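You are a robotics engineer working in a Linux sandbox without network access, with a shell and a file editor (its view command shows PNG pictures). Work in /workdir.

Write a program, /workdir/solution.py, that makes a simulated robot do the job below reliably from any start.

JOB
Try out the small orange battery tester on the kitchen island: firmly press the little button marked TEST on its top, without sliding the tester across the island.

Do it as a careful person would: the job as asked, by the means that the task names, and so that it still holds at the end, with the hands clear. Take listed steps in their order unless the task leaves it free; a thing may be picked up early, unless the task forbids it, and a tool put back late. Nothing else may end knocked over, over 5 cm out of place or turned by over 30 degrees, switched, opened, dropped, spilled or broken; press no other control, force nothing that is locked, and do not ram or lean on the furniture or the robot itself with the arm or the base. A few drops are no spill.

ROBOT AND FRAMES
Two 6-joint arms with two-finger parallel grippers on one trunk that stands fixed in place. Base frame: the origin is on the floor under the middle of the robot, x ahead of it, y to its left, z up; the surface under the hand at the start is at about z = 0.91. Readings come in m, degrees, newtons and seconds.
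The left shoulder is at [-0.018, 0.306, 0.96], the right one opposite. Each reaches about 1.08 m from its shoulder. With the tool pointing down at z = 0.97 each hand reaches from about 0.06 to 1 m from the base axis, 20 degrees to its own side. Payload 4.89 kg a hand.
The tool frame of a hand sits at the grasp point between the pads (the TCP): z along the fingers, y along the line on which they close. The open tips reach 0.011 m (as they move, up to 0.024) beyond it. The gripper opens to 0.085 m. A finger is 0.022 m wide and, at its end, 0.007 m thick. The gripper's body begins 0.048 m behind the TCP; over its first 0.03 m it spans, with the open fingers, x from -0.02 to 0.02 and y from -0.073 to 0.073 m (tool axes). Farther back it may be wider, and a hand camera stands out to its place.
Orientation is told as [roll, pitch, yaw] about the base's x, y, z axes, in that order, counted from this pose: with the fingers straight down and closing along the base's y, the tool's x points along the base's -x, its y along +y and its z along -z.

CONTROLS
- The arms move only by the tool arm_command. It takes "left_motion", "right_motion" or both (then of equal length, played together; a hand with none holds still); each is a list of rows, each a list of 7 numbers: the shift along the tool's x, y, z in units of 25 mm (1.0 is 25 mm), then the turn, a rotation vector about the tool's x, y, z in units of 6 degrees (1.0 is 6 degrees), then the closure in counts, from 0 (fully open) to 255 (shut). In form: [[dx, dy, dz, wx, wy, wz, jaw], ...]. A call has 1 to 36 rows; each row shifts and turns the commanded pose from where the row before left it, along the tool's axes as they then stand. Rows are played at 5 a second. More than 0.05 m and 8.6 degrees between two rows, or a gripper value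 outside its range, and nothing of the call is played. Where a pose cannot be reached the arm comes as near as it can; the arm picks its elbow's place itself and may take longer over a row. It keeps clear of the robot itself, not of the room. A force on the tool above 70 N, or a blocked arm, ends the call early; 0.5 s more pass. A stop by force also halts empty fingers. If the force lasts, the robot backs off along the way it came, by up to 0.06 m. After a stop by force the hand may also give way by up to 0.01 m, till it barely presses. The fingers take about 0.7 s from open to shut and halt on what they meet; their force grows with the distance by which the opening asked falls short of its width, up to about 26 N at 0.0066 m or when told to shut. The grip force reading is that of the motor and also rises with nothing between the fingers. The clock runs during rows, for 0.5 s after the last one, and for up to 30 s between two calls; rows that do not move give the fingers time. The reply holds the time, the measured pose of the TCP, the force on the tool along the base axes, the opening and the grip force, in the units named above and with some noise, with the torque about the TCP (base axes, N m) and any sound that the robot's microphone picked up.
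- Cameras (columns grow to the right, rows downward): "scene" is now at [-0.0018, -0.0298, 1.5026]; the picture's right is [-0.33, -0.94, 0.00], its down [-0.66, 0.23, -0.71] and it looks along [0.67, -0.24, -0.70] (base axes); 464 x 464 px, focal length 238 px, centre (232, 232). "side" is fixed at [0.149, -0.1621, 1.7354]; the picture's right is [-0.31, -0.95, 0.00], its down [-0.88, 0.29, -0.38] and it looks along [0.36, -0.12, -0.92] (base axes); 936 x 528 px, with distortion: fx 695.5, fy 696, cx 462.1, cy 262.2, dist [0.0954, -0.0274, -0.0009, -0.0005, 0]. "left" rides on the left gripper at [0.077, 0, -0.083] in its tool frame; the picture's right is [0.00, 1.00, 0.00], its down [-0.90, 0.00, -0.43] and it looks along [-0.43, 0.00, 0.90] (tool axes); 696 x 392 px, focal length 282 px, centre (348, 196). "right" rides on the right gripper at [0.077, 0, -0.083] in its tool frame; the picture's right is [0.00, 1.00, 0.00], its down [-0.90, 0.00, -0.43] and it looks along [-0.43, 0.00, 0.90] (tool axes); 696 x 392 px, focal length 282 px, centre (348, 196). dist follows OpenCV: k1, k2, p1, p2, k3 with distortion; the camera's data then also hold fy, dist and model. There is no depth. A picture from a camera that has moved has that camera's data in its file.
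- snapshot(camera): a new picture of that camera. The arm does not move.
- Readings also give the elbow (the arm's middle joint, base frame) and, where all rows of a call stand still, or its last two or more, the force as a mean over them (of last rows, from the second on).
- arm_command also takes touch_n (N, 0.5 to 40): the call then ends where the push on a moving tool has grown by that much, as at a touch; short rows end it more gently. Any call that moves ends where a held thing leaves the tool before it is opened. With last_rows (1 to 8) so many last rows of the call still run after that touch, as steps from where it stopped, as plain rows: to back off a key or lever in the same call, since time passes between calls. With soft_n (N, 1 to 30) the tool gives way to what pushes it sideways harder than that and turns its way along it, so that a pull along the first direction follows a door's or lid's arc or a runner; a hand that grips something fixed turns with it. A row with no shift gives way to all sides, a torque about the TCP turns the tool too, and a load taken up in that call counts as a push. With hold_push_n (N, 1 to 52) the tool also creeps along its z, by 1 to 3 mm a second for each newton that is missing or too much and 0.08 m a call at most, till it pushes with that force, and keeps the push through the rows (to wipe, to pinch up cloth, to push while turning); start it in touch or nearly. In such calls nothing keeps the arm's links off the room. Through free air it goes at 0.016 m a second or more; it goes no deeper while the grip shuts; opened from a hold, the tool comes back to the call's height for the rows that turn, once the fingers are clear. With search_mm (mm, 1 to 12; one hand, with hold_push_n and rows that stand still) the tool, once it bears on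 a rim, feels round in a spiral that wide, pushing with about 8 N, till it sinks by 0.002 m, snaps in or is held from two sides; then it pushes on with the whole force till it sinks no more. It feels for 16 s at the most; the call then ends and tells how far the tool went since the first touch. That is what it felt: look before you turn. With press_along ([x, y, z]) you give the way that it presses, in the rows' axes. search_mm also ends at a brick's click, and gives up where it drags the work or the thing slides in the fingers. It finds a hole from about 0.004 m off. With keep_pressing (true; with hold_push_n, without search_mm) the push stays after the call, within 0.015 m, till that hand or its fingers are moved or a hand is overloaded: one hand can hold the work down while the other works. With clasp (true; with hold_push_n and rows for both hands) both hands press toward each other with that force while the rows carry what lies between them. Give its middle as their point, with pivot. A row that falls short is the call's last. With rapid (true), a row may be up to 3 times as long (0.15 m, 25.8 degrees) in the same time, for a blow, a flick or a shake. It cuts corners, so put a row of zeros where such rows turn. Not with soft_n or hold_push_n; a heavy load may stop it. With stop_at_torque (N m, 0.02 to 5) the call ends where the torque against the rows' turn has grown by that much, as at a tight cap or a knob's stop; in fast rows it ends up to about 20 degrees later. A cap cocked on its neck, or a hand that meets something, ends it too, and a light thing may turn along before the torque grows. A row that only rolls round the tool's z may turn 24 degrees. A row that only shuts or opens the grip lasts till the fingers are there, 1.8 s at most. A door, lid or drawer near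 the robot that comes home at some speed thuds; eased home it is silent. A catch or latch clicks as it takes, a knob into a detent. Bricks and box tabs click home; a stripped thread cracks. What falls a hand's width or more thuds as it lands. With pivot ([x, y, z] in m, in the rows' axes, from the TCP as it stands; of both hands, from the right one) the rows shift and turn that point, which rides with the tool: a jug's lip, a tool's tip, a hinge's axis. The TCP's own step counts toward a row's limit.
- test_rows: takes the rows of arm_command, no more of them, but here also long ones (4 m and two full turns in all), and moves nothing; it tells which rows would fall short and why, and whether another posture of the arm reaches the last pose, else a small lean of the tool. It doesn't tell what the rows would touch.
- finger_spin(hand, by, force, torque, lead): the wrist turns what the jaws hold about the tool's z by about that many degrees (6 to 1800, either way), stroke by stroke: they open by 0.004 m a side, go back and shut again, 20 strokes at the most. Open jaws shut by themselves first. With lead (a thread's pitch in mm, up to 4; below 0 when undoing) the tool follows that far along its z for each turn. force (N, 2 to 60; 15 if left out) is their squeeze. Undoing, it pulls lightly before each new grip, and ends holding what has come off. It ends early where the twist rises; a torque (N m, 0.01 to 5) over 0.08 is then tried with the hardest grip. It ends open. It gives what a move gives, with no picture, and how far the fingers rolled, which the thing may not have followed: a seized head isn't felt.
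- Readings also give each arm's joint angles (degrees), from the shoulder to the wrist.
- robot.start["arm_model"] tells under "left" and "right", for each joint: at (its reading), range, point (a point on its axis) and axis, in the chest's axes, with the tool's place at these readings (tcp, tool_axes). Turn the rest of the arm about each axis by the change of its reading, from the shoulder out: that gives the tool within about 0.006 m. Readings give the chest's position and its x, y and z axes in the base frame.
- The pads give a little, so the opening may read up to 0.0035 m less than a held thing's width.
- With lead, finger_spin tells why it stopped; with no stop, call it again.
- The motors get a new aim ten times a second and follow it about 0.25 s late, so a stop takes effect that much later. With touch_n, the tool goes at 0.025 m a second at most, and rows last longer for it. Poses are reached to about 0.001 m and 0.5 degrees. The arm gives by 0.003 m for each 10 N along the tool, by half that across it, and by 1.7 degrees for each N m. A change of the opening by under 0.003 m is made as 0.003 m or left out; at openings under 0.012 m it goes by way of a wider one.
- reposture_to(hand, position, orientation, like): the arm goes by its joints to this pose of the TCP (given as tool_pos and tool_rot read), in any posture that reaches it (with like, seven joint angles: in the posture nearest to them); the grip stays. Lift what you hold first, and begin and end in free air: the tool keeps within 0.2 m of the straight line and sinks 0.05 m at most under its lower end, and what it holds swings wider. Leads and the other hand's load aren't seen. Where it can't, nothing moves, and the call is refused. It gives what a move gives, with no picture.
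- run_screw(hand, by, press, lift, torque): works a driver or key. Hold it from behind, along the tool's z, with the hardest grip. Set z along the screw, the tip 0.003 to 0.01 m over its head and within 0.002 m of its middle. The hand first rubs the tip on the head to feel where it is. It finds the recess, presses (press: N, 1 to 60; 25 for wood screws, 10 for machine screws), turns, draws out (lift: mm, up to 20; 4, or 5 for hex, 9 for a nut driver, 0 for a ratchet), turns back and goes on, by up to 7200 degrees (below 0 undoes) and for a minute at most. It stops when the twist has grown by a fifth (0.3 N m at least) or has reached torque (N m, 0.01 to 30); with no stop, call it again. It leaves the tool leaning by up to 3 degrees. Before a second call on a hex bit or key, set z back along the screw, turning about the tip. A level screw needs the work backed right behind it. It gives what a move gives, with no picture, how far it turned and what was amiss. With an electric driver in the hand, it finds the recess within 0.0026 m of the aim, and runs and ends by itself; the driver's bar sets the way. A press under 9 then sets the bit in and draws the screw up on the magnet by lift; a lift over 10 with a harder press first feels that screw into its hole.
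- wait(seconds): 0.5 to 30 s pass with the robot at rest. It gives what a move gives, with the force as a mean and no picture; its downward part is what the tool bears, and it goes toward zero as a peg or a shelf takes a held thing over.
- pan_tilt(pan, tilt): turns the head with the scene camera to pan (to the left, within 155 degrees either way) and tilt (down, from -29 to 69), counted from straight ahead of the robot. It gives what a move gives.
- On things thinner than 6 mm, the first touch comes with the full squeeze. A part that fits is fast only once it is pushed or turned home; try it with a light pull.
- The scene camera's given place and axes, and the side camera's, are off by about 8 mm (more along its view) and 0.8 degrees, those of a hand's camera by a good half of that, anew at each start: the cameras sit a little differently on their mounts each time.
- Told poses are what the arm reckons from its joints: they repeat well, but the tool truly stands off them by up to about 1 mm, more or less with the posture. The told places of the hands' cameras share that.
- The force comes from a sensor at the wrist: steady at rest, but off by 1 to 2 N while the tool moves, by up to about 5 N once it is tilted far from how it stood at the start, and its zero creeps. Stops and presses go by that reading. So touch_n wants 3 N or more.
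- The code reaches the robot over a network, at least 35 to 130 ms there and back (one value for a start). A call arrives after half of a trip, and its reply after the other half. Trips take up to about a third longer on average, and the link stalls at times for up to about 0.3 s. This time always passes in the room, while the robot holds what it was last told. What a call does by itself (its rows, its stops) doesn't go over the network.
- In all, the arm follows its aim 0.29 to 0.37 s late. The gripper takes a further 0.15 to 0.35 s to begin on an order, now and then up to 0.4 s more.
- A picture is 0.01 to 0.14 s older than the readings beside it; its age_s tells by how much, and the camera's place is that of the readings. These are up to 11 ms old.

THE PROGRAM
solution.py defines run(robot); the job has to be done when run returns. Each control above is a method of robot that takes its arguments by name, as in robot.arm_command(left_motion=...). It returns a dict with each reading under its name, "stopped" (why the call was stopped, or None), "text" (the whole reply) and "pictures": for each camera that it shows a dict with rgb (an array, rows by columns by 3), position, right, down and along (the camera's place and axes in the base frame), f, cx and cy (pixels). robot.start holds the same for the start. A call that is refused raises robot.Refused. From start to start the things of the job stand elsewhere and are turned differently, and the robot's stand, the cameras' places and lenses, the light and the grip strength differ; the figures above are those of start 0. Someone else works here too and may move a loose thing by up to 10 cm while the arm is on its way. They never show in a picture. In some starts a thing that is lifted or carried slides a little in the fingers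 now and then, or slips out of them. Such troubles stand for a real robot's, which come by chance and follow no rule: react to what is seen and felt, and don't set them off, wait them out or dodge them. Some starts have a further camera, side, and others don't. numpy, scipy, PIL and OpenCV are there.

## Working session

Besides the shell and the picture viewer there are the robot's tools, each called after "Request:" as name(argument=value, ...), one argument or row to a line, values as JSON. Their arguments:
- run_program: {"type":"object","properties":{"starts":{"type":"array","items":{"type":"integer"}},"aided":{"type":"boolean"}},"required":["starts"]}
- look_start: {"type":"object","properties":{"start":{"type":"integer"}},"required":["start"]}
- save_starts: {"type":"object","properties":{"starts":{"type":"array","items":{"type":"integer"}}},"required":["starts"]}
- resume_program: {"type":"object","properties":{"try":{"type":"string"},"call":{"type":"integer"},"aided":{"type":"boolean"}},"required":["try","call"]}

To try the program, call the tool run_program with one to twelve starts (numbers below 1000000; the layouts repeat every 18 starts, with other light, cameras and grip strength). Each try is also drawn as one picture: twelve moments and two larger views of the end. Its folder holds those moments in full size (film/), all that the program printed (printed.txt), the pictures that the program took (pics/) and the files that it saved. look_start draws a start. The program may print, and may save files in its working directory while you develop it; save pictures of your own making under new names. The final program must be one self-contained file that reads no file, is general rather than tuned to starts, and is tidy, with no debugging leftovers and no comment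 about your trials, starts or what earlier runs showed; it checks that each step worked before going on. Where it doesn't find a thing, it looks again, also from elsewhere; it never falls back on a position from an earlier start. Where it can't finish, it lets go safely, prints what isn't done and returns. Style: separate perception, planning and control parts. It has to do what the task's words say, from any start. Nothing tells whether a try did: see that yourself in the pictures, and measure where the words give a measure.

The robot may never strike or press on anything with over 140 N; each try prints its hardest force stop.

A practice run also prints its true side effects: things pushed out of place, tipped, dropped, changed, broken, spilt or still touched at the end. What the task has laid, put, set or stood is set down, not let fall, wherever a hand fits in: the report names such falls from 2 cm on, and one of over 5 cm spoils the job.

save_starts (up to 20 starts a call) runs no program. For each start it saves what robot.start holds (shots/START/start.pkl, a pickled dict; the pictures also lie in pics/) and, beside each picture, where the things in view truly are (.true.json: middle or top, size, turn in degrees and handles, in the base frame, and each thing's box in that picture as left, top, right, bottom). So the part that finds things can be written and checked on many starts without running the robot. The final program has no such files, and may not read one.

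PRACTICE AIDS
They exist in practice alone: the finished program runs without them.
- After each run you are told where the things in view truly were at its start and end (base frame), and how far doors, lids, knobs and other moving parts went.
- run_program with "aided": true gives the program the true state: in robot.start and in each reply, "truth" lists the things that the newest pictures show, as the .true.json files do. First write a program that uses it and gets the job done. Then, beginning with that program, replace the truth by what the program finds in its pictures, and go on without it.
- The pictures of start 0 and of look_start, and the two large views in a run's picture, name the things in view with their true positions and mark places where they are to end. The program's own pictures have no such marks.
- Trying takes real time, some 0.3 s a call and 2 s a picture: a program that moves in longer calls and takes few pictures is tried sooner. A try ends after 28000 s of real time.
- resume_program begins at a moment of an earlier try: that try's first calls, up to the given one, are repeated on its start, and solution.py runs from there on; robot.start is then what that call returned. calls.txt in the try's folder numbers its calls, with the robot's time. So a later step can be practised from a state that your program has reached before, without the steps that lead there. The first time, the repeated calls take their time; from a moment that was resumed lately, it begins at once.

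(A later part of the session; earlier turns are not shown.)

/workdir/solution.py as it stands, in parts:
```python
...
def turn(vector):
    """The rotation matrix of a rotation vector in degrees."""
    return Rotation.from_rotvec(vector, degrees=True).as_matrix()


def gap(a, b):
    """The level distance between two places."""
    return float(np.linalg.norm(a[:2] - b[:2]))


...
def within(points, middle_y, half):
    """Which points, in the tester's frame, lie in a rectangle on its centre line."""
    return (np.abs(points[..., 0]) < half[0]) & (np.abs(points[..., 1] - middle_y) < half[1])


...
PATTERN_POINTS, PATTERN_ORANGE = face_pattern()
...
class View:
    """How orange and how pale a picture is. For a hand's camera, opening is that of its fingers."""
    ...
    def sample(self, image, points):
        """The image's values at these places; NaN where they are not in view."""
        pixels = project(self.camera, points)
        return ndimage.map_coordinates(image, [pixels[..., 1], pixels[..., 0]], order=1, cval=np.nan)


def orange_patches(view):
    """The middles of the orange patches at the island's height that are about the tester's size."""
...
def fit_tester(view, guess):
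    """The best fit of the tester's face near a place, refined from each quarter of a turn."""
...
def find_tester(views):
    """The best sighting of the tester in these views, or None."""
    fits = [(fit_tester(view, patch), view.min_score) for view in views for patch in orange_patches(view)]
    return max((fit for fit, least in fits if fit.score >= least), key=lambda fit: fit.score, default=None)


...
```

Request:
run_program(
  starts=[8,26,5,10,7,15,17,2],
)

```text
start 8: the program ran to its end; ended at 58 s after 30 calls; force stops 0; side effects: none; picture: runs/005_start8/film.png
truly, at the start (base frame, m): battery tester test button middle [0.364, 0.2, 0.936], slid to -0.0 (shut 0.0, open 0.003); battery tester middle [0.343, 0.171, 0.928], turned 144.0 degrees; ball cap middle [0.609, 0.394, 1.158], turned 110.0 degrees; folded fleece middle [0.6, 0.41, 1.013], turned 90.0 degrees; wicker basket middle [0.6, 0.43, 0.99], turned 90.0 degrees; battery tester bay spring contact middle [0.342, 0.132, 0.941], slid to -0.0 (shut 0.0, open 0.006); island baking cabinet drawer middle [0.434, 0.28, 0.773], slid to 0.0 (shut 0.0, open 0.42)
truly, at the end (base frame, m): battery tester test button middle [0.364, 0.2, 0.936], slid to -0.0 (shut 0.0, open 0.003); battery tester middle [0.343, 0.171, 0.928], turned 144.0 degrees; lid middle [0.58, -0.59, 1.096], turned 90.0 degrees; battery tester bay spring contact middle [0.342, 0.132, 0.941], slid to -0.0 (shut 0.0, open 0.006); drinking bottle middle [0.58, -0.59, 1.007], turned 90.0 degrees; ball cap middle [0.609, 0.394, 1.158], turned 110.0 degrees; folded fleece middle [0.6, 0.41, 1.013], turned 90.0 degrees
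truly, parts that move: battery tester test button slides from 0 (shut) to 3 (open) mm: -0 at the start, -0 to 3 on the way, -0 at the end; battery tester bay spring contact slides from 0 (shut) to 6 (open) mm: -0 at the start, -0 to -0 on the way, -0 at the end; island baking cabinet drawer slides from 0 (shut) to 420 (open) mm: 0 at the start, 0 to 0 on the way, 0 at the end
DBG left [([0.3608, 0.2029], 144, 0.86), ([0.362, 0.2031], 144, 0.89), ([0.3609, 0.2015], 145, 0.91), ([0.3622, 0.2031], 144, 0.9)] [0.3633 0.2009] 0.0024 [ 0.  0. -1.]
DBG [0.3625 0.2017] 0.88
DBG 66.7:0.4 65.6:0.2 63.7:0.1 62.9:0.6 61.7:2.0 60.5:3.2c 59.8:6.7 59.8:8.7 59.7:13.7 [-2.2, 1.1, 13.8]
The TEST button clicked and was held down with 14 N.
The tester stayed in place.

start 26: the program ran to its end; ended at 58 s after 30 calls; force stops 0; side effects: none; picture: runs/005_start26/film.png
truly, at the start (base frame, m): battery tester test button middle [0.364, 0.2, 0.936], slid to -0.0 (shut 0.0, open 0.003); battery tester middle [0.343, 0.171, 0.928], turned 144.0 degrees; ball cap middle [0.609, 0.394, 1.158], turned 110.0 degrees; folded fleece middle [0.6, 0.41, 1.013], turned 90.0 degrees; battery tester bay spring contact middle [0.342, 0.132, 0.941], slid to -0.0 (shut 0.0, open 0.006); wicker basket middle [0.6, 0.43, 0.99], turned 90.0 degrees
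truly, at the end (base frame, m): battery tester test button middle [0.364, 0.2, 0.936], slid to -0.0 (shut 0.0, open 0.003); battery tester middle [0.343, 0.171, 0.928], turned 144.0 degrees; lid middle [0.58, -0.59, 1.096], turned 90.0 degrees; battery tester bay spring contact middle [0.342, 0.132, 0.941], slid to -0.0 (shut 0.0, open 0.006); drinking bottle middle [0.58, -0.59, 1.007], turned 90.0 degrees; ball cap middle [0.609, 0.394, 1.158], turned 110.0 degrees
truly, parts that move: battery tester test button slides from 0 (shut) to 3 (open) mm: -0 at the start, -0 to 3 on the way, -0 at the end; battery tester bay spring contact slides from 0 (shut) to 6 (open) mm: -0 at the start, -0 to -0 on the way, -0 at the end; island baking cabinet drawer slides from 0 (shut) to 420 (open) mm: 0 at the start, 0 to 0 on the way, 0 at the end
DBG left [([0.3664, 0.2], 145, 0.86), ([0.3655, 0.1979], 145, 0.89), ([0.3653, 0.1996], 145, 0.91), ([0.3653, 0.198], 145, 0.89)] [0.3635 0.1987] 0.0019 [ 0.  0. -1.]
DBG [0.3652 0.1966] 0.84
DBG 67.0:0.4 65.1:0.4 63.9:0.3 62.4:1.8 61.2:2.8 60.5:3.7c 59.4:5.3 59.3:8.3 59.2:13.3 [-2.5, 1.3, 13.8]
The TEST button clicked and was held down with 13 N.
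The tester stayed in place.

start 5: the program ran to its end; ended at 56 s after 30 calls; force stops 0; side effects: none; picture: runs/005_start5/film.png
truly, at the start (base frame, m): battery tester test button middle [0.406, -0.167, 0.936], slid to -0.0 (shut 0.0, open 0.003); battery tester middle [0.399, -0.202, 0.928], turned 169.0 degrees; lid middle [0.58, -0.59, 1.096], turned 90.0 degrees; drinking bottle middle [0.58, -0.59, 1.007], turned 90.0 degrees; battery tester bay spring contact middle [0.415, -0.237, 0.941], slid to -0.0 (shut 0.0, open 0.006); folded fleece middle [0.6, 0.41, 1.013], turned 90.0 degrees; island baking cabinet drawer middle [0.434, 0.28, 0.773], slid to 0.0 (shut 0.0, open 0.42); wicker basket middle [0.6, 0.43, 0.99], turned 90.0 degrees
truly, at the end (base frame, m): battery tester test button middle [0.406, -0.166, 0.936], slid to -0.0 (shut 0.0, open 0.003); battery tester middle [0.399, -0.202, 0.928], turned 169.0 degrees; folded fleece middle [0.6, 0.41, 1.013], turned 90.0 degrees; wicker basket middle [0.6, 0.43, 0.99], turned 90.0 degrees; battery tester bay spring contact middle [0.415, -0.237, 0.941], slid to -0.0 (shut 0.0, open 0.006)
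truly, parts that move: battery tester test button slides from 0 (shut) to 3 (open) mm: -0 at the start, -0 to 3 on the way, -0 at the end; battery tester bay spring contact slides from 0 (shut) to 6 (open) mm: -0 at the start, -0 to -0 on the way, -0 at the end; island baking cabinet drawer slides from 0 (shut) to 420 (open) mm: 0 at the start, 0 to 0 on the way, 0 at the end; island drawers top drawer slides from 0 (shut) to 420 (open) mm: 0 at the start, 0 to 0 on the way, 0 at the end
DBG right [([0.4041, -0.1719], 169, 0.82), ([0.4045, -0.1723], 169, 0.89), ([0.408, -0.1706], 169, 0.9), ([0.4044, -0.1722], 169, 0.89)] [ 0.4045 -0.1675] 0.0046 [ 0.  0. -1.]
DBG [ 0.4055 -0.1742] 0.82
DBG 65.5:0.4 64.6:0.4 62.8:0.7 62.0:1.9 60.6:2.4c 59.6:3.6 59.5:8.1 59.5:11.1 59.4:13.6 [-2.2, -1.8, 13.8]
The TEST button clicked and was held down with 14 N.
The tester stayed in place.

start 10: the program ran to its end; ended at 55 s after 30 calls; force stops 0; side effects: none; picture: runs/005_start10/film.png
truly, at the start (base frame, m): battery tester test button middle [0.347, -0.047, 0.936], slid to -0.0 (shut 0.0, open 0.003); battery tester middle [0.351, -0.011, 0.928], turned -7.0 degrees; lid middle [0.58, -0.59, 1.096], turned 90.0 degrees; ball cap middle [0.609, 0.394, 1.158], turned 110.0 degrees; folded fleece middle [0.6, 0.41, 1.013], turned 90.0 degrees; drinking bottle middle [0.58, -0.59, 1.007], turned 90.0 degrees; wicker basket middle [0.6, 0.43, 0.99], turned 90.0 degrees; island baking cabinet drawer middle [0.434, 0.28, 0.773], slid to 0.0 (shut 0.0, open 0.42); island drawers top drawer middle [0.434, -0.401, 0.773], slid to 0.0 (shut 0.0, open 0.42)
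truly, at the end (base frame, m): battery tester test button middle [0.347, -0.047, 0.936], slid to -0.0 (shut 0.0, open 0.003); battery tester middle [0.351, -0.011, 0.928], turned -7.0 degrees; ball cap middle [0.609, 0.394, 1.158], turned 110.0 degrees; folded fleece middle [0.6, 0.41, 1.013], turned 90.0 degrees; battery tester bay spring contact middle [0.333, 0.023, 0.941], slid to -0.0 (shut 0.0, open 0.006); wicker basket middle [0.6, 0.43, 0.99], turned 90.0 degrees
truly, parts that move: battery tester test button slides from 0 (shut) to 3 (open) mm: -0 at the start, -0 to 3 on the way, -0 at the end; island baking cabinet drawer slides from 0 (shut) to 420 (open) mm: 0 at the start, 0 to 0 on the way, 0 at the end; island drawers top drawer slides from 0 (shut) to 420 (open) mm: 0 at the start, 0 to 0 on the way, 0 at the end; battery tester bay spring contact slides from 0 (shut) to 6 (open) mm: -0 at the start, -0 to -0 on the way, -0 at the end
DBG right [([0.3458, -0.0499], 352, 0.82), ([0.3472, -0.0504], -8, 0.89), ([0.3483, -0.0501], 352, 0.93), ([0.347, -0.0505], -8, 0.89)] [ 0.3471 -0.0489] 0.0017 [ 0.  0. -1.]
DBG [ 0.3478 -0.0508] 0.89
DBG 66.8:-0.3 64.5:0.1 63.9:0.3 62.2:1.5 60.7:2.2c 60.0:2.9 59.8:5.0 59.7:7.8 59.6:12.7 [-1.3, -1.3, 13.0]
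The TEST button clicked and was held down with 13 N.
The tester stayed in place.

start 7: the program ran to its end; ended at 54 s after 30 calls; force stops 0; side effects: none; picture: runs/005_start7/film.png
truly, at the start (base frame, m): battery tester test button middle [0.429, -0.051, 0.936], slid to -0.0 (shut 0.0, open 0.003); battery tester middle [0.458, -0.072, 0.928], turned -126.0 degrees; lid middle [0.58, -0.49, 1.096], turned 90.0 degrees; battery tester bay spring contact middle [0.497, -0.073, 0.941], slid to -0.0 (shut 0.0, open 0.006); drinking bottle middle [0.58, -0.49, 1.007], turned 90.0 degrees; island drawers top drawer middle [0.434, -0.301, 0.773], slid to 0.0 (shut 0.0, open 0.42); ball cap middle [0.609, 0.494, 1.158], turned 110.0 degrees; folded fleece middle [0.6, 0.51, 1.013], turned 90.0 degrees
truly, at the end (base frame, m): battery tester test button middle [0.429, -0.051, 0.936], slid to -0.0 (shut 0.0, open 0.003); battery tester middle [0.458, -0.072, 0.928], turned -126.0 degrees; ball cap middle [0.609, 0.494, 1.158], turned 110.0 degrees; folded fleece middle [0.6, 0.51, 1.013], turned 90.0 degrees; battery tester bay spring contact middle [0.497, -0.073, 0.941], slid to -0.0 (shut 0.0, open 0.006); wicker basket middle [0.6, 0.53, 0.99], turned 90.0 degrees
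truly, parts that move: battery tester test button slides from 0 (shut) to 3 (open) mm: -0 at the start, -0 to 3 on the way, -0 at the end; battery tester bay spring contact slides from 0 (shut) to 6 (open) mm: -0 at the start, -0 to -0 on the way, -0 at the end; island drawers top drawer slides from 0 (shut) to 420 (open) mm: 0 at the start, 0 to 0 on the way, 0 at the end
DBG right [([0.4283, -0.0531], 234, 0.84), ([0.4273, -0.0517], 233, 0.89), ([0.427, -0.0523], 235, 0.93), ([0.4272, -0.0519], 234, 0.89)] [ 0.4267 -0.0518] 0.0005 [ 0.  0. -1.]
DBG [ 0.4275 -0.0517] 0.89
DBG 66.4:0.4 65.3:0.2 63.3:0.6 62.6:1.6 61.2:2.1c 60.1:2.9 60.0:5.6 59.9:10.2 59.9:12.7 [-2.1, -1.2, 12.7]
The TEST button clicked and was held down with 13 N.
The tester stayed in place.

start 15: the program ran to its end; ended at 56 s after 30 calls; force stops 0; side effects: none; picture: runs/005_start15/film.png
truly, at the start (base frame, m): battery tester test button middle [0.469, 0.101, 0.936], slid to -0.0 (shut 0.0, open 0.003); battery tester middle [0.446, 0.129, 0.928], turned 40.0 degrees; ball cap middle [0.609, 0.444, 1.158], turned 110.0 degrees; folded fleece middle [0.6, 0.46, 1.013], turned 90.0 degrees; battery tester bay spring contact middle [0.409, 0.14, 0.941], slid to -0.0 (shut 0.0, open 0.006); wicker basket middle [0.6, 0.48, 0.99], turned 90.0 degrees; island baking cabinet drawer middle [0.434, 0.33, 0.773], slid to 0.0 (shut 0.0, open 0.42)
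truly, at the end (base frame, m): battery tester test button middle [0.469, 0.101, 0.936], slid to -0.0 (shut 0.0, open 0.003); battery tester middle [0.446, 0.129, 0.928], turned 40.0 degrees; lid middle [0.58, -0.54, 1.096], turned 90.0 degrees; battery tester bay spring contact middle [0.409, 0.14, 0.941], slid to -0.0 (shut 0.0, open 0.006); drinking bottle middle [0.58, -0.54, 1.007], turned 90.0 degrees; ball cap middle [0.609, 0.444, 1.158], turned 110.0 degrees
truly, parts that move: battery tester test button slides from 0 (shut) to 3 (open) mm: -0 at the start, -0 to 3 on the way, -0 at the end; battery tester bay spring contact slides from 0 (shut) to 6 (open) mm: -0 at the start, -0 to -0 on the way, -0 at the end; island baking cabinet drawer slides from 0 (shut) to 420 (open) mm: 0 at the start, 0 to 0 on the way, 0 at the end
DBG left [([0.471, 0.0998], 39, 0.86), ([0.471, 0.1012], 39, 0.91), ([0.4712, 0.1005], 39, 0.91), ([0.4711, 0.1013], 39, 0.92)] [0.4703 0.1008] 0.001 [ 0.  0. -1.]
DBG [0.4712 0.1014] 0.9
DBG 66.2:-0.1 64.9:-0.1 62.8:-0.2 62.4:1.2 61.4:2.4 60.0:3.4c 59.7:4.9 59.6:9.6 59.5:12.2 [-2.1, 1.5, 12.9]
The TEST button clicked and was held down with 12 N.
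The tester stayed in place.

start 17: the program ran to its end; ended at 58 s after 30 calls; force stops 0; side effects: none; picture: runs/005_start17/film.png
truly, at the start (base frame, m): battery tester test button middle [0.389, -0.234, 0.936], slid to -0.0 (shut 0.0, open 0.003); battery tester middle [0.418, -0.255, 0.928], turned -126.0 degrees; lid middle [0.63, -0.54, 1.096], turned 90.0 degrees; drinking bottle middle [0.63, -0.54, 1.007], turned 90.0 degrees; battery tester bay spring contact middle [0.457, -0.256, 0.941], slid to -0.0 (shut 0.0, open 0.006)
truly, at the end (base frame, m): battery tester test button middle [0.389, -0.234, 0.936], slid to -0.0 (shut 0.0, open 0.003); battery tester middle [0.418, -0.255, 0.928], turned -126.0 degrees; ball cap middle [0.659, 0.444, 1.158], turned 110.0 degrees; folded fleece middle [0.65, 0.46, 1.013], turned 90.0 degrees; battery tester bay spring contact middle [0.457, -0.256, 0.941], slid to -0.0 (shut 0.0, open 0.006); wicker basket middle [0.65, 0.48, 0.99], turned 90.0 degrees
truly, parts that move: battery tester test button slides from 0 (shut) to 3 (open) mm: -0 at the start, -0 to 3 on the way, -0 at the end; battery tester bay spring contact slides from 0 (shut) to 6 (open) mm: -0 at the start, -0 to -0 on the way, -0 at the end; island drawers top drawer slides from 0 (shut) to 420 (open) mm: 0 at the start, 0 to 0 on the way, 0 at the end
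DBG right [([0.3868, -0.228], 234, 0.82), ([0.3873, -0.2328], 234, 0.9), ([0.3887, -0.2308], 236, 0.92), ([0.3879, -0.2326], 234, 0.9)] [ 0.3902 -0.2326] 0.0023 [ 0.  0. -1.]
DBG [ 0.3893 -0.2323] 0.88
DBG 66.6:0.1 65.6:0.0 63.8:0.0 62.7:0.2 61.2:1.8 60.1:2.5c 59.7:5.0 59.7:8.3 59.6:13.5 [-2.2, -1.1, 14.2]
The TEST button clicked and was held down with 13 N.
The tester stayed in place.

start 2: the program ran to its end; ended at 58 s after 31 calls; force stops 0; side effects: none; picture: runs/005_start2/film.png
truly, at the start (base frame, m): battery tester test button middle [0.574, -0.089, 0.936], slid to -0.0 (shut 0.0, open 0.003); battery tester middle [0.561, -0.055, 0.928], turned 21.0 degrees; lid middle [0.68, -0.54, 1.096], turned 90.0 degrees; drinking bottle middle [0.68, -0.54, 1.007], turned 90.0 degrees; battery tester bay spring contact middle [0.529, -0.033, 0.941], slid to -0.0 (shut 0.0, open 0.006); island drawers top drawer middle [0.534, -0.351, 0.773], slid to 0.0 (shut 0.0, open 0.42); ball cap middle [0.709, 0.444, 1.158], turned 110.0 degrees
truly, at the end (base frame, m): battery tester test button middle [0.574, -0.089, 0.936], slid to -0.0 (shut 0.0, open 0.003); battery tester middle [0.561, -0.055, 0.928], turned 22.0 degrees; ball cap middle [0.709, 0.444, 1.158], turned 110.0 degrees; battery tester bay spring contact middle [0.529, -0.033, 0.941], slid to -0.0 (shut 0.0, open 0.006); folded fleece middle [0.7, 0.46, 1.013], turned 90.0 degrees; wicker basket middle [0.7, 0.48, 0.99], turned 90.0 degrees
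truly, parts that move: battery tester test button slides from 0 (shut) to 3 (open) mm: -0 at the start, -0 to 3 on the way, -0 at the end; battery tester bay spring contact slides from 0 (shut) to 6 (open) mm: -0 at the start, -0 to -0 on the way, -0 at the end; island drawers top drawer slides from 0 (shut) to 420 (open) mm: 0 at the start, 0 to 0 on the way, 0 at the end
DBG right [([0.5728, -0.0863], 21, 0.82), ([0.5724, -0.0856], 21, 0.89), ([0.5751, -0.0839], 21, 0.9), ([0.5729, -0.0853], 21, 0.89)] [ 0.5755 -0.087 ] 0.0031 [ 0.  0. -1.]
DBG [ 0.573  -0.0848] 0.89
DBG 66.8:-0.1 64.8:-0.0 63.6:0.0 62.5:1.7 61.0:2.8 60.4:3.6c 59.8:6.0 59.7:9.4 59.7:11.8 59.6:15.7 [-2.6, -2.0, 16.4]
The TEST button clicked and was held down with 16 N.
The tester stayed in place.
```

```bash
cd /workdir; cat > dev/false.py <<'EOF'
import sys,pickle,json,time,numpy as np,glob,cv2
sys.path.insert(0,'.')
import solution as S
def stats(v,f):
    P=S.PATTERN_POINTS@S.turn(f.yaw*S.UP).T+f.centre
    val=v.sample(v.pale,P); seen=np.isfinite(val)
    bt=S.within(S.PATTERN_POINTS,S.BUTTON_Y,S.BUTTON_HALF); dp=S.within(S.PATTERN_POINTS,S.DISPLAY_Y,S.DISPLAY_HALF)
    o=v.sample(v.orange,P)
    return f'share {seen.mean():.2f} btn {seen[bt].mean():.2f} disp {seen[dp].mean():.2f} orange-cover {np.nanmean(o[S.PATTERN_ORANGE>0]>0.4):.2f}'
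import warnings; warnings.simplefilter('ignore')
for s in range(36):
    d=pickle.load(open(f'shots/{s}/start.pkl','rb'))
    T={o['name']:o for o in json.load(open(f'shots/{s}/pics/000_scene.true.json'))['things']}
    b=np.array(T['battery tester test button']['centre'])
    for n in ('left','right'):
        v=S.View(d['pictures'][n],d[n+'_gripper_width'])
        for p in S.orange_patches(v):
            f=S.fit_tester(v,p)
            if f.score>0.55 and S.gap(f.button,b)>0.025: print(s,n,round(f.score,2),f.centre.round(2),stats(v,f))
print('close looks')
for r in ('005_start8','005_start5','005_start7','004_start13','004_start1'):
    for j in sorted(glob.glob(f'runs/{r}/pics/*.json')):
        if '000_' in j or 'scene' in j: continue
        c={k:(np.array(v) if isinstance(v,list) else v) for k,v in json.load(open(j)).items()}
        c['rgb']=cv2.imread(j[:-4]+'png')[:,:,::-1]
        v=S.View(c,0.085 if c['position'][2]>1.25 else 0.0); f=S.find_tester([v]); print(j[5:],round(f.score,2),stats(v,f))
EOF
python3 dev/false.py
```

```text
3 left 0.59 [ 0.68 -0.56  0.  ] share 0.50 btn 0.00 disp 0.47 orange-cover 0.51
3 right 0.69 [ 0.69 -0.54  0.  ] share 0.50 btn 1.00 disp 0.24 orange-cover 0.48
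3 right 0.68 [ 0.69 -0.53  0.  ] share 0.50 btn 1.00 disp 0.25 orange-cover 0.48
4 left 0.56 [ 0.69 -0.5   0.  ] share 0.50 btn 0.46 disp 0.50 orange-cover 0.50
31 right 0.75 [ 0.69 -0.04  0.  ] share 0.64 btn 1.00 disp 1.00 orange-cover 0.67
32 left 0.59 [0.55 0.73 0.  ] share 0.52 btn 0.00 disp 0.47 orange-cover 0.52
32 left 0.59 [0.55 0.73 0.  ] share 0.51 btn 0.00 disp 0.45 orange-cover 0.51
33 left 0.56 [0.64 0.87 0.  ] share 0.50 btn 0.00 disp 0.43 orange-cover 0.46
33 right 0.63 [ 0.58 -0.56  0.  ] share 0.51 btn 0.00 disp 0.47 orange-cover 0.51
close looks
005_start8/pics/006_left.json 0.86 share 1.00 btn 1.00 disp 1.00 orange-cover 0.99
005_start8/pics/011_left.json 0.89 share 0.91 btn 1.00 disp 1.00 orange-cover 0.92
005_start8/pics/013_left.json 0.91 share 0.96 btn 1.00 disp 1.00 orange-cover 0.99
005_start8/pics/016_left.json 0.9 share 0.92 btn 1.00 disp 1.00 orange-cover 0.94
005_start8/pics/018_left.json 0.88 share 0.68 btn 0.39 disp 0.65 orange-cover 0.66
005_start8/pics/036_left.json 0.88 share 0.69 btn 0.39 disp 0.65 orange-cover 0.66
005_start5/pics/006_right.json 0.82 share 1.00 btn 1.00 disp 1.00 orange-cover 0.99
005_start5/pics/011_right.json 0.89 share 0.92 btn 1.00 disp 1.00 orange-cover 0.94
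005_start5/pics/013_right.json 0.9 share 0.96 btn 1.00 disp 1.00 orange-cover 0.99
005_start5/pics/016_right.json 0.89 share 0.92 btn 1.00 disp 1.00 orange-cover 0.94
005_start5/pics/018_right.json 0.82 share 0.68 btn 0.33 disp 0.68 orange-cover 0.62
005_start5/pics/035_right.json 0.82 share 0.68 btn 0.28 disp 0.68 orange-cover 0.62
005_start7/pics/006_right.json 0.84 share 1.00 btn 1.00 disp 1.00 orange-cover 1.00
005_start7/pics/011_right.json 0.89 share 0.92 btn 1.00 disp 1.00 orange-cover 0.94
005_start7/pics/013_right.json 0.93 share 0.70 btn 1.00 disp 0.83 orange-cover 0.69
005_start7/pics/016_right.json 0.89 share 0.92 btn 1.00 disp 1.00 orange-cover 0.93
005_start7/pics/018_right.json 0.89 share 0.67 btn 0.33 disp 0.61 orange-cover 0.65
005_start7/pics/035_right.json 0.89 share 0.67 btn 0.33 disp 0.63 orange-cover 0.65
004_start13/pics/006_right.json 0.83 share 1.00 btn 1.00 disp 1.00 orange-cover 0.99
004_start13/pics/011_right.json 0.93 share 0.68 btn 1.00 disp 0.74 orange-cover 0.67
004_start13/pics/013_right.json 0.89 share 0.94 btn 1.00 disp 1.00 orange-cover 0.97
004_start13/pics/016_right.json 0.87 share 0.75 btn 0.56 disp 0.76 orange-cover 0.71
004_start13/pics/034_right.json 0.87 share 0.76 btn 0.61 disp 0.78 orange-cover 0.72
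004_start1/pics/006_left.json 0.83 share 1.00 btn 1.00 disp 1.00 orange-cover 1.00
004_start1/pics/011_left.json 0.9 share 0.71 btn 1.00 disp 0.87 orange-cover 0.70
004_start1/pics/013_left.json 0.88 share 0.91 btn 1.00 disp 1.00 orange-cover 0.91
004_start1/pics/016_left.json 0.79 share 0.73 btn 0.44 disp 0.78 orange-cover 0.64
004_start1/pics/033_left.json 0.79 share 0.72 btn 0.44 disp 0.77 orange-cover 0.64
```

```bash
cd /workdir && cat solution.py && ls dev shots | head -80
```

```text
"""Press the TEST button of the orange battery tester on the kitchen island.

Lengths are in m, angles in degrees and forces in N; places are in the base frame.
"""
from collections import namedtuple

import cv2
import numpy as np
from scipy import ndimage, optimize
from scipy.spatial import cKDTree
from scipy.spatial.transform import Rotation

UP = np.array([0.0, 0.0, 1.0])

# The island and the tester. The tester's y runs from its button to its battery bay.
ISLAND_Z = 0.91
FACE_Z = ISLAND_Z + 0.024
RAIL_Z = FACE_Z + 0.005
BUTTON_Z = FACE_Z + 0.005
BODY_HALF = (0.045, 0.055)
BUTTON_Y, BUTTON_HALF = -0.036, (0.018, 0.009)
DISPLAY_Y, DISPLAY_HALF = -0.004, (0.030, 0.011)
BAY_Y, BAY_HALF, BAY_INNER_HALF = 0.032, (0.034, 0.015), (0.028, 0.009)

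# The arms: where each turns on the trunk, and how far its wrist stands inward of that axis.
SIDE = {"left": 1.0, "right": -1.0}
ARM_FOOT = {hand: np.array([0.06, 0.42 * side]) for hand, side in SIDE.items()}
WRIST_OFFSET = 0.133

# The hand, in its tool frame. Balls (x, y, z, radius) cover the gripper, the camera and the wrist.
OPEN, SHUT = 0, 255
MAX_OPENING = 0.085
FINGERS_DOWN = np.diag([-1.0, 1.0, -1.0])
TIP_HALF = np.array([0.011, 0.007])
TIP_REACH_OPEN, TIP_REACH_SHUT = 0.011, 0.024
WRIST_Z = -0.242
CAMERA_MOUNT = {"position": np.array([0.077, 0.0, -0.083]), "right": np.array([0.0, 1.0, 0.0]),
                "down": np.array([-0.903, 0.0, -0.429]), "along": np.array([-0.429, 0.0, 0.903])}
HAND_BALLS = np.array([[0.0, 0.035, -0.05, 0.035], [0.0, -0.035, -0.05, 0.035],
                       [0.077, 0.0, -0.083, 0.03], [0.0, 0.0, WRIST_Z, 0.075]])

Pose = namedtuple("Pose", "position axes")
Sighting = namedtuple("Sighting", "centre yaw button eye score")


class Setback(Exception):
    """A step did not work; the job may be taken up again from a new look."""


def turn(vector):
    """The rotation matrix of a rotation vector in degrees."""
    return Rotation.from_rotvec(vector, degrees=True).as_matrix()


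def gap(a, b):
    """The level distance between two places."""
    return float(np.linalg.norm(a[:2] - b[:2]))


# ---------------------------------------------------------------- perception

MIN_ROOM_CAMERA_SCORE, MIN_HAND_CAMERA_SCORE = 0.55, 0.7
MIN_SHARE_IN_VIEW = 0.5
CELL = 0.004


def project(camera, points):
    """The pixels (column, row) of points; those outside the lens's field go far off the picture."""
    rays = points - camera["position"]
    depth = rays @ camera["along"]
    x = rays @ camera["right"] / np.maximum(depth, 1e-3)
    y = rays @ camera["down"] / np.maximum(depth, 1e-3)
    seen = depth > 1e-3
    if camera.get("dist") is not None:
        k1, k2, p1, p2, k3 = camera["dist"]
        r2 = x * x + y * y
        seen &= r2 < 1.5 * (camera["cx"] ** 2 + camera["cy"] ** 2) / camera["f"] ** 2
        radial = 1 + r2 * (k1 + r2 * (k2 + r2 * k3))
        x, y = (x * radial + 2 * p1 * x * y + p2 * (r2 + 2 * x * x),
                y * radial + 2 * p2 * x * y + p1 * (r2 + 2 * y * y))
    pixels = np.stack([camera["cx"] + camera["f"] * x,
                       camera["cy"] + camera.get("fy", camera["f"]) * y], axis=-1)
    return np.where(seen[..., None], pixels, -1e4)


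def level_grid(xs, ys, z):
    x, y = np.meshgrid(xs, ys, indexing="ij")
    return np.stack([x, y, np.full_like(x, z)], axis=-1)


def within(points, middle_y, half):
    """Which points, in the tester's frame, lie in a rectangle on its centre line."""
    return (np.abs(points[..., 0]) < half[0]) & (np.abs(points[..., 1] - middle_y) < half[1])


def face_pattern():
    """Points on and around the tester, in its frame, and whether each is orange."""
    points = level_grid(np.arange(-0.059, 0.06, 0.002), np.arange(-0.0695, 0.071, 0.002), FACE_Z)
    face = within(points, 0, np.subtract(BODY_HALF, 0.0025))
    around = ~within(points, 0, np.add(BODY_HALF, 0.0065))
    button = within(points, BUTTON_Y, BUTTON_HALF)
    rails = within(points, BAY_Y, BAY_HALF) & ~within(points, BAY_Y, BAY_INNER_HALF)
    orange = face & ~button & ~rails & ~within(points, DISPLAY_Y, DISPLAY_HALF)
    points[button, 2] = BUTTON_Z
    points[rails, 2] = RAIL_Z
    points[around, 2] = (ISLAND_Z + FACE_Z) / 2
    return points[face | around], orange[face | around].astype(float)


PATTERN_POINTS, PATTERN_ORANGE = face_pattern()


def finger_mask(camera, opening):
    """The pixels of a hand camera's picture that the gripper may cover."""
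    mounted = {**camera, **CAMERA_MOUNT}
    reach = np.interp(opening, [0.0, MAX_OPENING], [TIP_REACH_SHUT, TIP_REACH_OPEN]) + 0.003
    inner = opening / 2 - 0.005
    mask = np.zeros(camera["rgb"].shape[:2], np.uint8)
    for side in (-1, 1):
        tip = [[x, side * y, reach] for x in (-0.013, 0.013) for y in (inner, inner + 0.022)]
        root = [[x, side * y, -0.05] for x in (-0.02, 0.02) for y in (inner / 2, 0.052 + opening / 3)]
        outline = project(mounted, np.array(tip + root)).astype(np.int32)
        cv2.fillConvexPoly(mask, cv2.convexHull(outline), 1)
    mask[-20:] = 1
    return mask > 0


class View:
    """How orange and how pale a picture is. For a hand's camera, opening is that of its fingers."""

    def __init__(self, camera, opening=None):
        self.camera = camera
        self.min_score = MIN_ROOM_CAMERA_SCORE if opening is None else MIN_HAND_CAMERA_SCORE
        red, green, blue = np.moveaxis(camera["rgb"].astype(np.float32), -1, 0)
        tint = (red - 2 * green + blue) / (red + green + blue + 60)
        orange = np.clip((tint - np.median(tint)) / 0.15, 0, 1)
        hidden = False if opening is None else finger_mask(camera, opening)
        self.orange = np.where(hidden, np.nan, cv2.GaussianBlur(orange, (0, 0), 0.8))
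        self.pale = np.where(hidden, np.nan, np.minimum(red, blue))

    def sample(self, image, points):
        """The image's values at these places; NaN where they are not in view."""
        pixels = project(self.camera, points)
        return ndimage.map_coordinates(image, [pixels[..., 1], pixels[..., 0]], order=1, cval=np.nan)


def orange_patches(view):
    """The middles of the orange patches at the island's height that are about the tester's size."""
    grid = level_grid(np.arange(0.15, 1.05, CELL), np.arange(-0.9, 0.9, CELL), FACE_Z)
    values = view.sample(view.orange, grid)
    middles = []
    for level in (0.5, 0.3, 0.15):
        orange = ndimage.binary_fill_holes(ndimage.binary_closing(values > level, iterations=2))
        labels, _ = ndimage.label(ndimage.binary_opening(orange, iterations=2))
        shares = np.bincount(labels.ravel()) * CELL ** 2 / (4 * np.prod(BODY_HALF))
        for label in np.flatnonzero((shares > 0.3) & (shares < 2.5)):
            middle = grid[labels == label].mean(axis=0)
            if all(gap(middle, known) > 0.012 for known in middles):
                middles.append(middle)
    return middles


def pattern_score(view, x, y, yaw):
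    """The correlation of the picture with the tester's face at this place and turn."""
    values = view.sample(view.orange, PATTERN_POINTS @ turn(yaw * UP).T + [x, y, 0.0])
    seen = np.isfinite(values)
    if seen.mean() < MIN_SHARE_IN_VIEW:
        return 0.0
    a, b = values[seen] - values[seen].mean(), PATTERN_ORANGE[seen] - PATTERN_ORANGE[seen].mean()
    return float(a @ b / (np.linalg.norm(a) * np.linalg.norm(b) + 1e-9))


def fit_tester(view, guess):
    """The best fit of the tester's face near a place, refined from each quarter of a turn."""
    def misfit(trial):
        x_mm, y_mm, yaw = trial
        return -pattern_score(view, x_mm / 1000, y_mm / 1000, yaw)

    def refine(trial):
        options = {"initial_simplex": trial + np.vstack([np.zeros(3), 4 * np.eye(3)]), "xatol": 0.05}
        return optimize.minimize(misfit, trial, method="Nelder-Mead", options=options)

    def trials(quarter):
        shifts = (-18, -9, 0, 9, 18)
        return [np.array([guess[0] * 1000 + dx, guess[1] * 1000 + dy, 90 * quarter + yaw])
                for dx in shifts for dy in shifts for yaw in range(0, 90, 15)]

    best = min((refine(min(trials(quarter), key=misfit)) for quarter in range(4)), key=lambda fit: fit.fun)
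    centre, yaw = np.append(best.x[:2] / 1000, 0.0), float(best.x[2])
    button = centre + turn(yaw * UP) @ [0.0, BUTTON_Y, BUTTON_Z]
    return Sighting(centre, yaw, button, view.camera["position"], float(-best.fun))


def find_tester(views):
    """The best sighting of the tester in these views, or None."""
    fits = [(fit_tester(view, patch), view.min_score) for view in views for patch in orange_patches(view)]
    return max((fit for fit, least in fits if fit.score >= least), key=lambda fit: fit.score, default=None)


def find_clutter(view, tester):
    """The places (x, y) beside and behind the tester where something covers the pale island top."""
    x, y, _ = tester.button
    grid = level_grid(np.arange(x - 0.04, x + 0.3, CELL), np.arange(y - 0.3, y + 0.3, CELL), ISLAND_Z)
    pale = view.sample(view.pale, grid)
    own = within((grid - tester.centre) @ turn(tester.yaw * UP), 0, np.add(BODY_HALF, 0.02))
    dark = (pale < 0.45 * np.nanpercentile(pale, 80)) & ~own
    covered = ndimage.uniform_filter(dark.astype(float), 7) > 0.8
    labels, _ = ndimage.label(covered)
    large = np.bincount(labels.ravel()) * CELL ** 2 > 0.0012
    return grid[covered & large[labels]][:, :2]


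def cancel_camera_offset(looks):
    """The button's place from two looks (sighting, pose), the hand turned differently about its axis.

    An error in the camera's mounting turns with the hand while the button stays, so the two can be
    told apart. Returns the place and the size of that error.
    """
    blocks = []
    for sighting, pose in looks:
        ray = sighting.button - sighting.eye
        onto_face = np.eye(3) - np.outer(ray / ray[2], UP)
        blocks.append(np.hstack([np.eye(2), (onto_face @ pose.axes)[:2, :2]]))
    solved = np.linalg.solve(np.vstack(blocks), np.concatenate([seen.button[:2] for seen, _ in looks]))
    return np.append(solved[:2], BUTTON_Z), float(np.linalg.norm(solved[2:]))


# ------------------------------------------------------------------ planning

TRAVEL_Z, TRAVEL_REACH = 1.25, 0.62
PARKING_X, PARKING_Y = 0.45, 0.38
MAX_SWING = 28.0
LOOK_DISTANCE, LOOK_TWIST = 0.085, 50.0
HOVER_HEIGHT = 0.02
CLUTTER_FLARE, CLEARANCE = 0.2, 0.02


def choose_hand(tester):
    return "left" if tester.button[1] > 0 else "right"


def swing_room(hand, wrist):
    """How far inward of its limit the wrist is, and which way is inward.

    An arm swung farther outward turns its shoulder forward into the island's edge.
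    """
    swing = np.radians(MAX_SWING)
    inward = np.array([np.sin(swing), -SIDE[hand] * np.cos(swing)])
    return float((wrist[:2] - ARM_FOOT[hand]) @ inward) - WRIST_OFFSET, inward


def high_pose(hand, place):
    """The upright pose at travel height over a place, or as near to it as the arm easily reaches."""
    out = np.asarray(place[:2]) - ARM_FOOT[hand]
    reached = ARM_FOOT[hand] + out * min(1.0, TRAVEL_REACH / np.linalg.norm(out))
    return Pose(np.append(reached, TRAVEL_Z), FINGERS_DOWN)


def parking_pose(hand):
    return high_pose(hand, (PARKING_X, SIDE[hand] * PARKING_Y))


def overview_pose(hand, tester):
    """The high pose from which the hand's camera shows the tester and what stands around it."""
    place = np.array([max(tester.centre[0] - 0.08, 0.3), tester.centre[1]])
    room, inward = swing_room(hand, place)
    return high_pose(hand, place + inward * max(0.0, -room))


def pointing_pose(button, axes):
    """The pose for a close look: the tool's axis points at the button."""
    return Pose(button - axes[:, 2] * (LOOK_DISTANCE + TIP_REACH_SHUT), axes)


def pressing_pose(button, axes, height):
    """The pose with the lowest part of the shut fingertips this high over the button's middle."""
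    lowest = np.append(TIP_HALF * np.clip(-axes[2, :2] / 0.1, -1, 1), TIP_REACH_SHUT)
    return Pose(button + height * UP - axes @ lowest, axes)


def choose_axes(hand, tester, clutter):
    """The tool's axes for the press, and those for a look with the hand turned aside.

    The fingertips lie along the button. The tool stands upright if there is room; else it leans away
    from the clutter, which is taken to be tall and to widen upward.
    """
    along_button = (tester.yaw + 90) % 180 - 90
    yaws = [yaw for yaw in (along_button, along_button - np.copysign(180, along_button)) if abs(yaw) < 120]
    leans = [np.zeros(3)] + [lean * np.array([np.sin(way), -np.cos(way), 0.0])
                             for lean in (10, 18, 25) for way in np.radians([0, 45, -45, 90, -90])]
    nearest = cKDTree(clutter)

    def axes_of(lean, yaw):
        return turn(lean) @ turn(yaw * UP) @ FINGERS_DOWN

    def room(option):
        position, axes = pressing_pose(tester.button, axes_of(*option), 0.0)
        balls = position + HAND_BALLS[:, :3] @ axes.T
        free = nearest.query(balls[:, :2])[0] - HAND_BALLS[:, 3] - CLUTTER_FLARE * (balls[:, 2] - ISLAND_Z)
        return min(CLEARANCE, free.min(), CLEARANCE + swing_room(hand, position + WRIST_Z * axes[:, 2])[0])

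    lean, yaw = max(((lean, yaw) for lean in leans for yaw in yaws), key=room)
    return axes_of(lean, yaw), axes_of(lean, yaw - np.copysign(LOOK_TWIST, yaw))


def way_between(pose, goal):
    """The shift (base axes) and the rotation vector (tool axes) from a pose to its goal."""
    twist = Rotation.from_matrix(pose.axes.T @ goal.axes).as_rotvec(degrees=True)
    return goal.position - pose.position, twist


def is_at(pose, goal):
    shift, twist = way_between(pose, goal)
    return np.linalg.norm(shift) < 0.003 and np.linalg.norm(twist) < 1.5


def straight_rows(pose, goal, jaw):
    """Rows for arm_command that lead the tool to the goal on a straight line, turning evenly."""
    shift, twist = way_between(pose, goal)
    count = int(np.clip(np.ceil(max(np.linalg.norm(shift) / 0.03, np.linalg.norm(twist) / 6)), 1, 34))
    shift, twist = shift / count, twist / count
    return [[*((pose.axes @ turn(k * twist)).T @ shift / 0.025).tolist(), *(twist / 6).tolist(), jaw]
            for k in range(count)]


# ------------------------------------------------------------------- control

ATTEMPTS = 5
GUARD_N = 8.0
FIRM_N, PAST_CLICK_N, MAX_PUSH_N = 12.0, 5.0, 45.0
PRESS_STEP, MAX_PRESS_STEPS = 0.0015, 26
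HEIGHT_TOLERANCE = 0.005
MAX_CAMERA_OFFSET = 0.03
SAME_VIEW_TOLERANCE, NEARER_VIEW_TOLERANCE = 0.003, 0.007
HEAD_VIEWS = ((0, 50), (35, 50), (-35, 50), (0, 30), (0, 65))
HAND_VIEWS = ((0.33, 0.35), (0.5, 0.3), (0.5, 0.0), (0.33, 0.0))


class Body:
    """The robot's arms and cameras, with the newest readings."""

    def __init__(self, robot):
        self.robot = robot
        self.readings = robot.start
        self.jaw = {hand: OPEN for hand in SIDE}
        self.perch = {hand: high_pose(hand, self.pose(hand).position) for hand in SIDE}

    def pose(self, hand):
        tilt = Rotation.from_euler("xyz", self.readings[f"{hand}_tool_rot"], degrees=True).as_matrix()
        return Pose(np.array(self.readings[f"{hand}_tool_pos"]), tilt @ FINGERS_DOWN)

    def opening(self, hand):
        return self.readings[f"{hand}_gripper_width"]

    def upward_force(self, hand):
        return self.readings.get(f"{hand}_mean force", self.readings[f"{hand}_force"])[2]

    def heard_click(self):
        return "click" in str(self.readings.get("heard"))

    def view(self, name, picture):
        return View(picture, self.opening(name) if name in SIDE else None)

    def look(self, name):
        return self.view(name, self.robot.snapshot(camera=name)["pictures"][name])

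    def turn_head(self, pan, tilt):
        self.readings = self.robot.pan_tilt(pan=pan, tilt=tilt)

    def wait(self, seconds):
        self.readings = self.robot.wait(seconds=seconds)

    def play(self, hand, rows, still_rows, **options):
        rows = rows + [[0.0] * 6 + [self.jaw[hand]] for _ in range(still_rows)]
        self.readings = self.robot.arm_command(**{f"{hand}_motion": rows}, **options)
        if self.readings["stopped"]:
            raise Setback(f"a move was stopped ({self.readings['stopped']})")

    def set_jaw(self, hand, jaw):
        self.jaw[hand] = jaw
        for _ in range(4):
            if abs(self.opening(hand) - MAX_OPENING * (1 - jaw / SHUT)) < 0.005:
                return
            self.play(hand, [], 5)
        raise Setback("the fingers did not follow")

    def move(self, hand, goal, **options):
        """Takes the unloaded hand to a pose on a straight line and checks that it arrived."""
        for _ in range(3):
            self.play(hand, straight_rows(self.pose(hand), goal, self.jaw[hand]), 1, **options)
            if is_at(self.pose(hand), goal):
                return
        raise Setback("the hand did not reach its goal")

    def shift(self, hand, by):
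        """Shifts the commanded pose, whatever the hand bears on, and lets the force settle."""
        pose = self.pose(hand)
        self.play(hand, straight_rows(pose, Pose(pose.position + by, pose.axes), self.jaw[hand]), 2)

    def withdraw(self, hand):
        """Draws the hand back along its own axis if it is low, then up to where it came down from."""
        position, axes = self.pose(hand)
        low_by = BUTTON_Z + TIP_REACH_SHUT + LOOK_DISTANCE - position[2]
        if low_by > 0.01:
            self.move(hand, Pose(position - low_by * axes[:, 2], axes))
        if not is_at(self.pose(hand), self.perch[hand]):
            self.move(hand, self.perch[hand])

    def travel(self, hand, goal):
        """Rises to travel height and goes to a pose there."""
        self.withdraw(hand)
        self.move(hand, goal)
        self.perch[hand] = goal


def sight(body, hand):
    """A sighting of the tester by this hand's camera, and the view that gave it."""
    for _ in range(2):
        view = body.look(hand)
        tester = find_tester([view])
        if tester:
            return tester, view
    raise Setback("the hand's camera does not show the tester")


def confirm_unmoved(sighting, earlier, tolerance):
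    if gap(sighting.button, earlier.button) > tolerance:
        raise Setback("the tester is not where it was")


def search(body):
    """Looks for the tester with the arms out of the way: with the head, then with each hand."""
    for hand in SIDE:
        body.travel(hand, parking_pose(hand))
    for pan, tilt in HEAD_VIEWS:
        body.turn_head(pan, tilt)
        tester = find_tester([body.look("scene")])
        if tester:
            return tester
    for hand in SIDE:
        body.set_jaw(hand, OPEN)
        for x, y in HAND_VIEWS:
            body.travel(hand, high_pose(hand, (x, SIDE[hand] * y)))
            tester = find_tester([body.look(hand)])
            if tester:
                return tester
        body.travel(hand, parking_pose(hand))
    raise Setback("the tester is nowhere to be seen")


def survey(body, hand, tester):
    """Gets the other hand out of the way and looks at the tester and its surroundings from above."""
    other = "right" if hand == "left" else "left"
    if SIDE[other] * body.pose(other).position[1] < PARKING_Y - 0.02:
        body.travel(other, parking_pose(other))
    body.travel(hand, overview_pose(hand, tester))
    body.set_jaw(hand, OPEN)
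    tester, view = sight(body, hand)
    return tester, find_clutter(view, tester)


def take_aim(body, hand, tester, clutter):
    """Brings the shut fingertips over the button; returns its place, the tool's axes and a last sighting."""
    axes, aside = choose_axes(hand, tester, clutter)
    body.set_jaw(hand, SHUT)
    looks = []
    for look_axes in (axes, aside, axes):
        body.move(hand, pointing_pose(tester.button, look_axes), touch_n=GUARD_N)
        close, _ = sight(body, hand)
        confirm_unmoved(close, tester, MAX_CAMERA_OFFSET)
        looks.append((close, body.pose(hand)))
    confirm_unmoved(close, looks[0][0], SAME_VIEW_TOLERANCE)
    button, offset = cancel_camera_offset(looks[1:])
    print("DBG", hand, [(s.button[:2].round(4).tolist(), round(s.yaw), round(s.score, 2)) for s in [tester] + [l[0] for l in looks]], button[:2].round(4), round(offset, 4), axes[:, 2].round(2))
    if offset > MAX_CAMERA_OFFSET:
        raise Setback("the looks at the tester disagree")
    body.move(hand, pressing_pose(button, axes, HOVER_HEIGHT), touch_n=GUARD_N)
    last, _ = sight(body, hand)
    print("DBG", last.button[:2].round(4), round(last.score, 2))
    confirm_unmoved(last, close, NEARER_VIEW_TOLERANCE)
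    return button, axes, last


def press(body, hand, button, axes):
    """Pushes straight down in short steps till the button has clicked and is held firmly; lifts off."""
    body.move(hand, pressing_pose(button, axes, HEIGHT_TOLERANCE), touch_n=GUARD_N)
    body.wait(0.5)
    unloaded = body.upward_force(hand)
    lowest = pressing_pose(button, axes, -2 * HEIGHT_TOLERANCE).position[2]
    wanted, clicked, push, steps = MAX_PUSH_N, False, 0.0, 0
    trace = []
    try:
        while push < wanted and body.pose(hand).position[2] > lowest and steps < MAX_PRESS_STEPS:
            steps += 1
            body.shift(hand, -PRESS_STEP * UP)
            push = body.upward_force(hand) - unloaded
            trace.append(f"{body.pose(hand).position[2]*1000-900:.1f}:{push:.1f}{'c'*body.heard_click()}")
            if body.heard_click() and not clicked:
                wanted, clicked = float(np.clip(push + PAST_CLICK_N, FIRM_N, MAX_PUSH_N)), True
        print("DBG", *trace, body.readings[f"{hand}_force"])
        if not clicked or push < FIRM_N:
            raise Setback("the button did not click home")
        body.wait(0.5)
    finally:
        body.shift(hand, (steps * PRESS_STEP + HOVER_HEIGHT - HEIGHT_TOLERANCE) * UP)
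    return push


def report(body, hand, push, before):
    """Tells how the press went and whether the tester stayed in its place."""
    print(f"The TEST button clicked and was held down with {push:.0f} N.")
    after = find_tester([body.look(hand)])
    if after is None:
        print("Not checked: whether the tester stayed in place; the hand's camera does not show it.")
    elif gap(after.centre, before.centre) > SAME_VIEW_TOLERANCE:
        print(f"Not as asked: the tester has moved by {1000 * gap(after.centre, before.centre):.0f} mm.")
    else:
        print("The tester stayed in place.")


def run(robot):
    body = Body(robot)
    troubles = (Setback, robot.Refused)
    tester = find_tester([body.view(*item) for item in robot.start["pictures"].items()])
    hand = None
    for _ in range(ATTEMPTS):
        try:
            tester = tester or search(body)
            hand = choose_hand(tester)
            tester, clutter = survey(body, hand, tester)
            button, axes, before = take_aim(body, hand, tester, clutter)
            push = press(body, hand, button, axes)
        except troubles as trouble:
            print(f"Setback: {trouble}.")
            tester = None
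        else:
            report(body, hand, push, before)
            break
    else:
        print("Not done: the TEST button is not known to have been pressed home.")
    try:
        if hand:
            body.withdraw(hand)
    except troubles as trouble:
        print(f"Not done: the hand is not fully withdrawn: {trouble}.")
dev:
clut.py
col.py
eval.py
false.py
l.png
probe.py
r.png
raw.png
rect.png
rect.py
sc0.png
sc1.png
t.png

shots:
0
1
10
11
12
13
14
15
16
17
18
19
2
20
21
22
23
24
25
26
27
28
29
3
30
31
32
33
34
35
4
5
6
7
8
9
```

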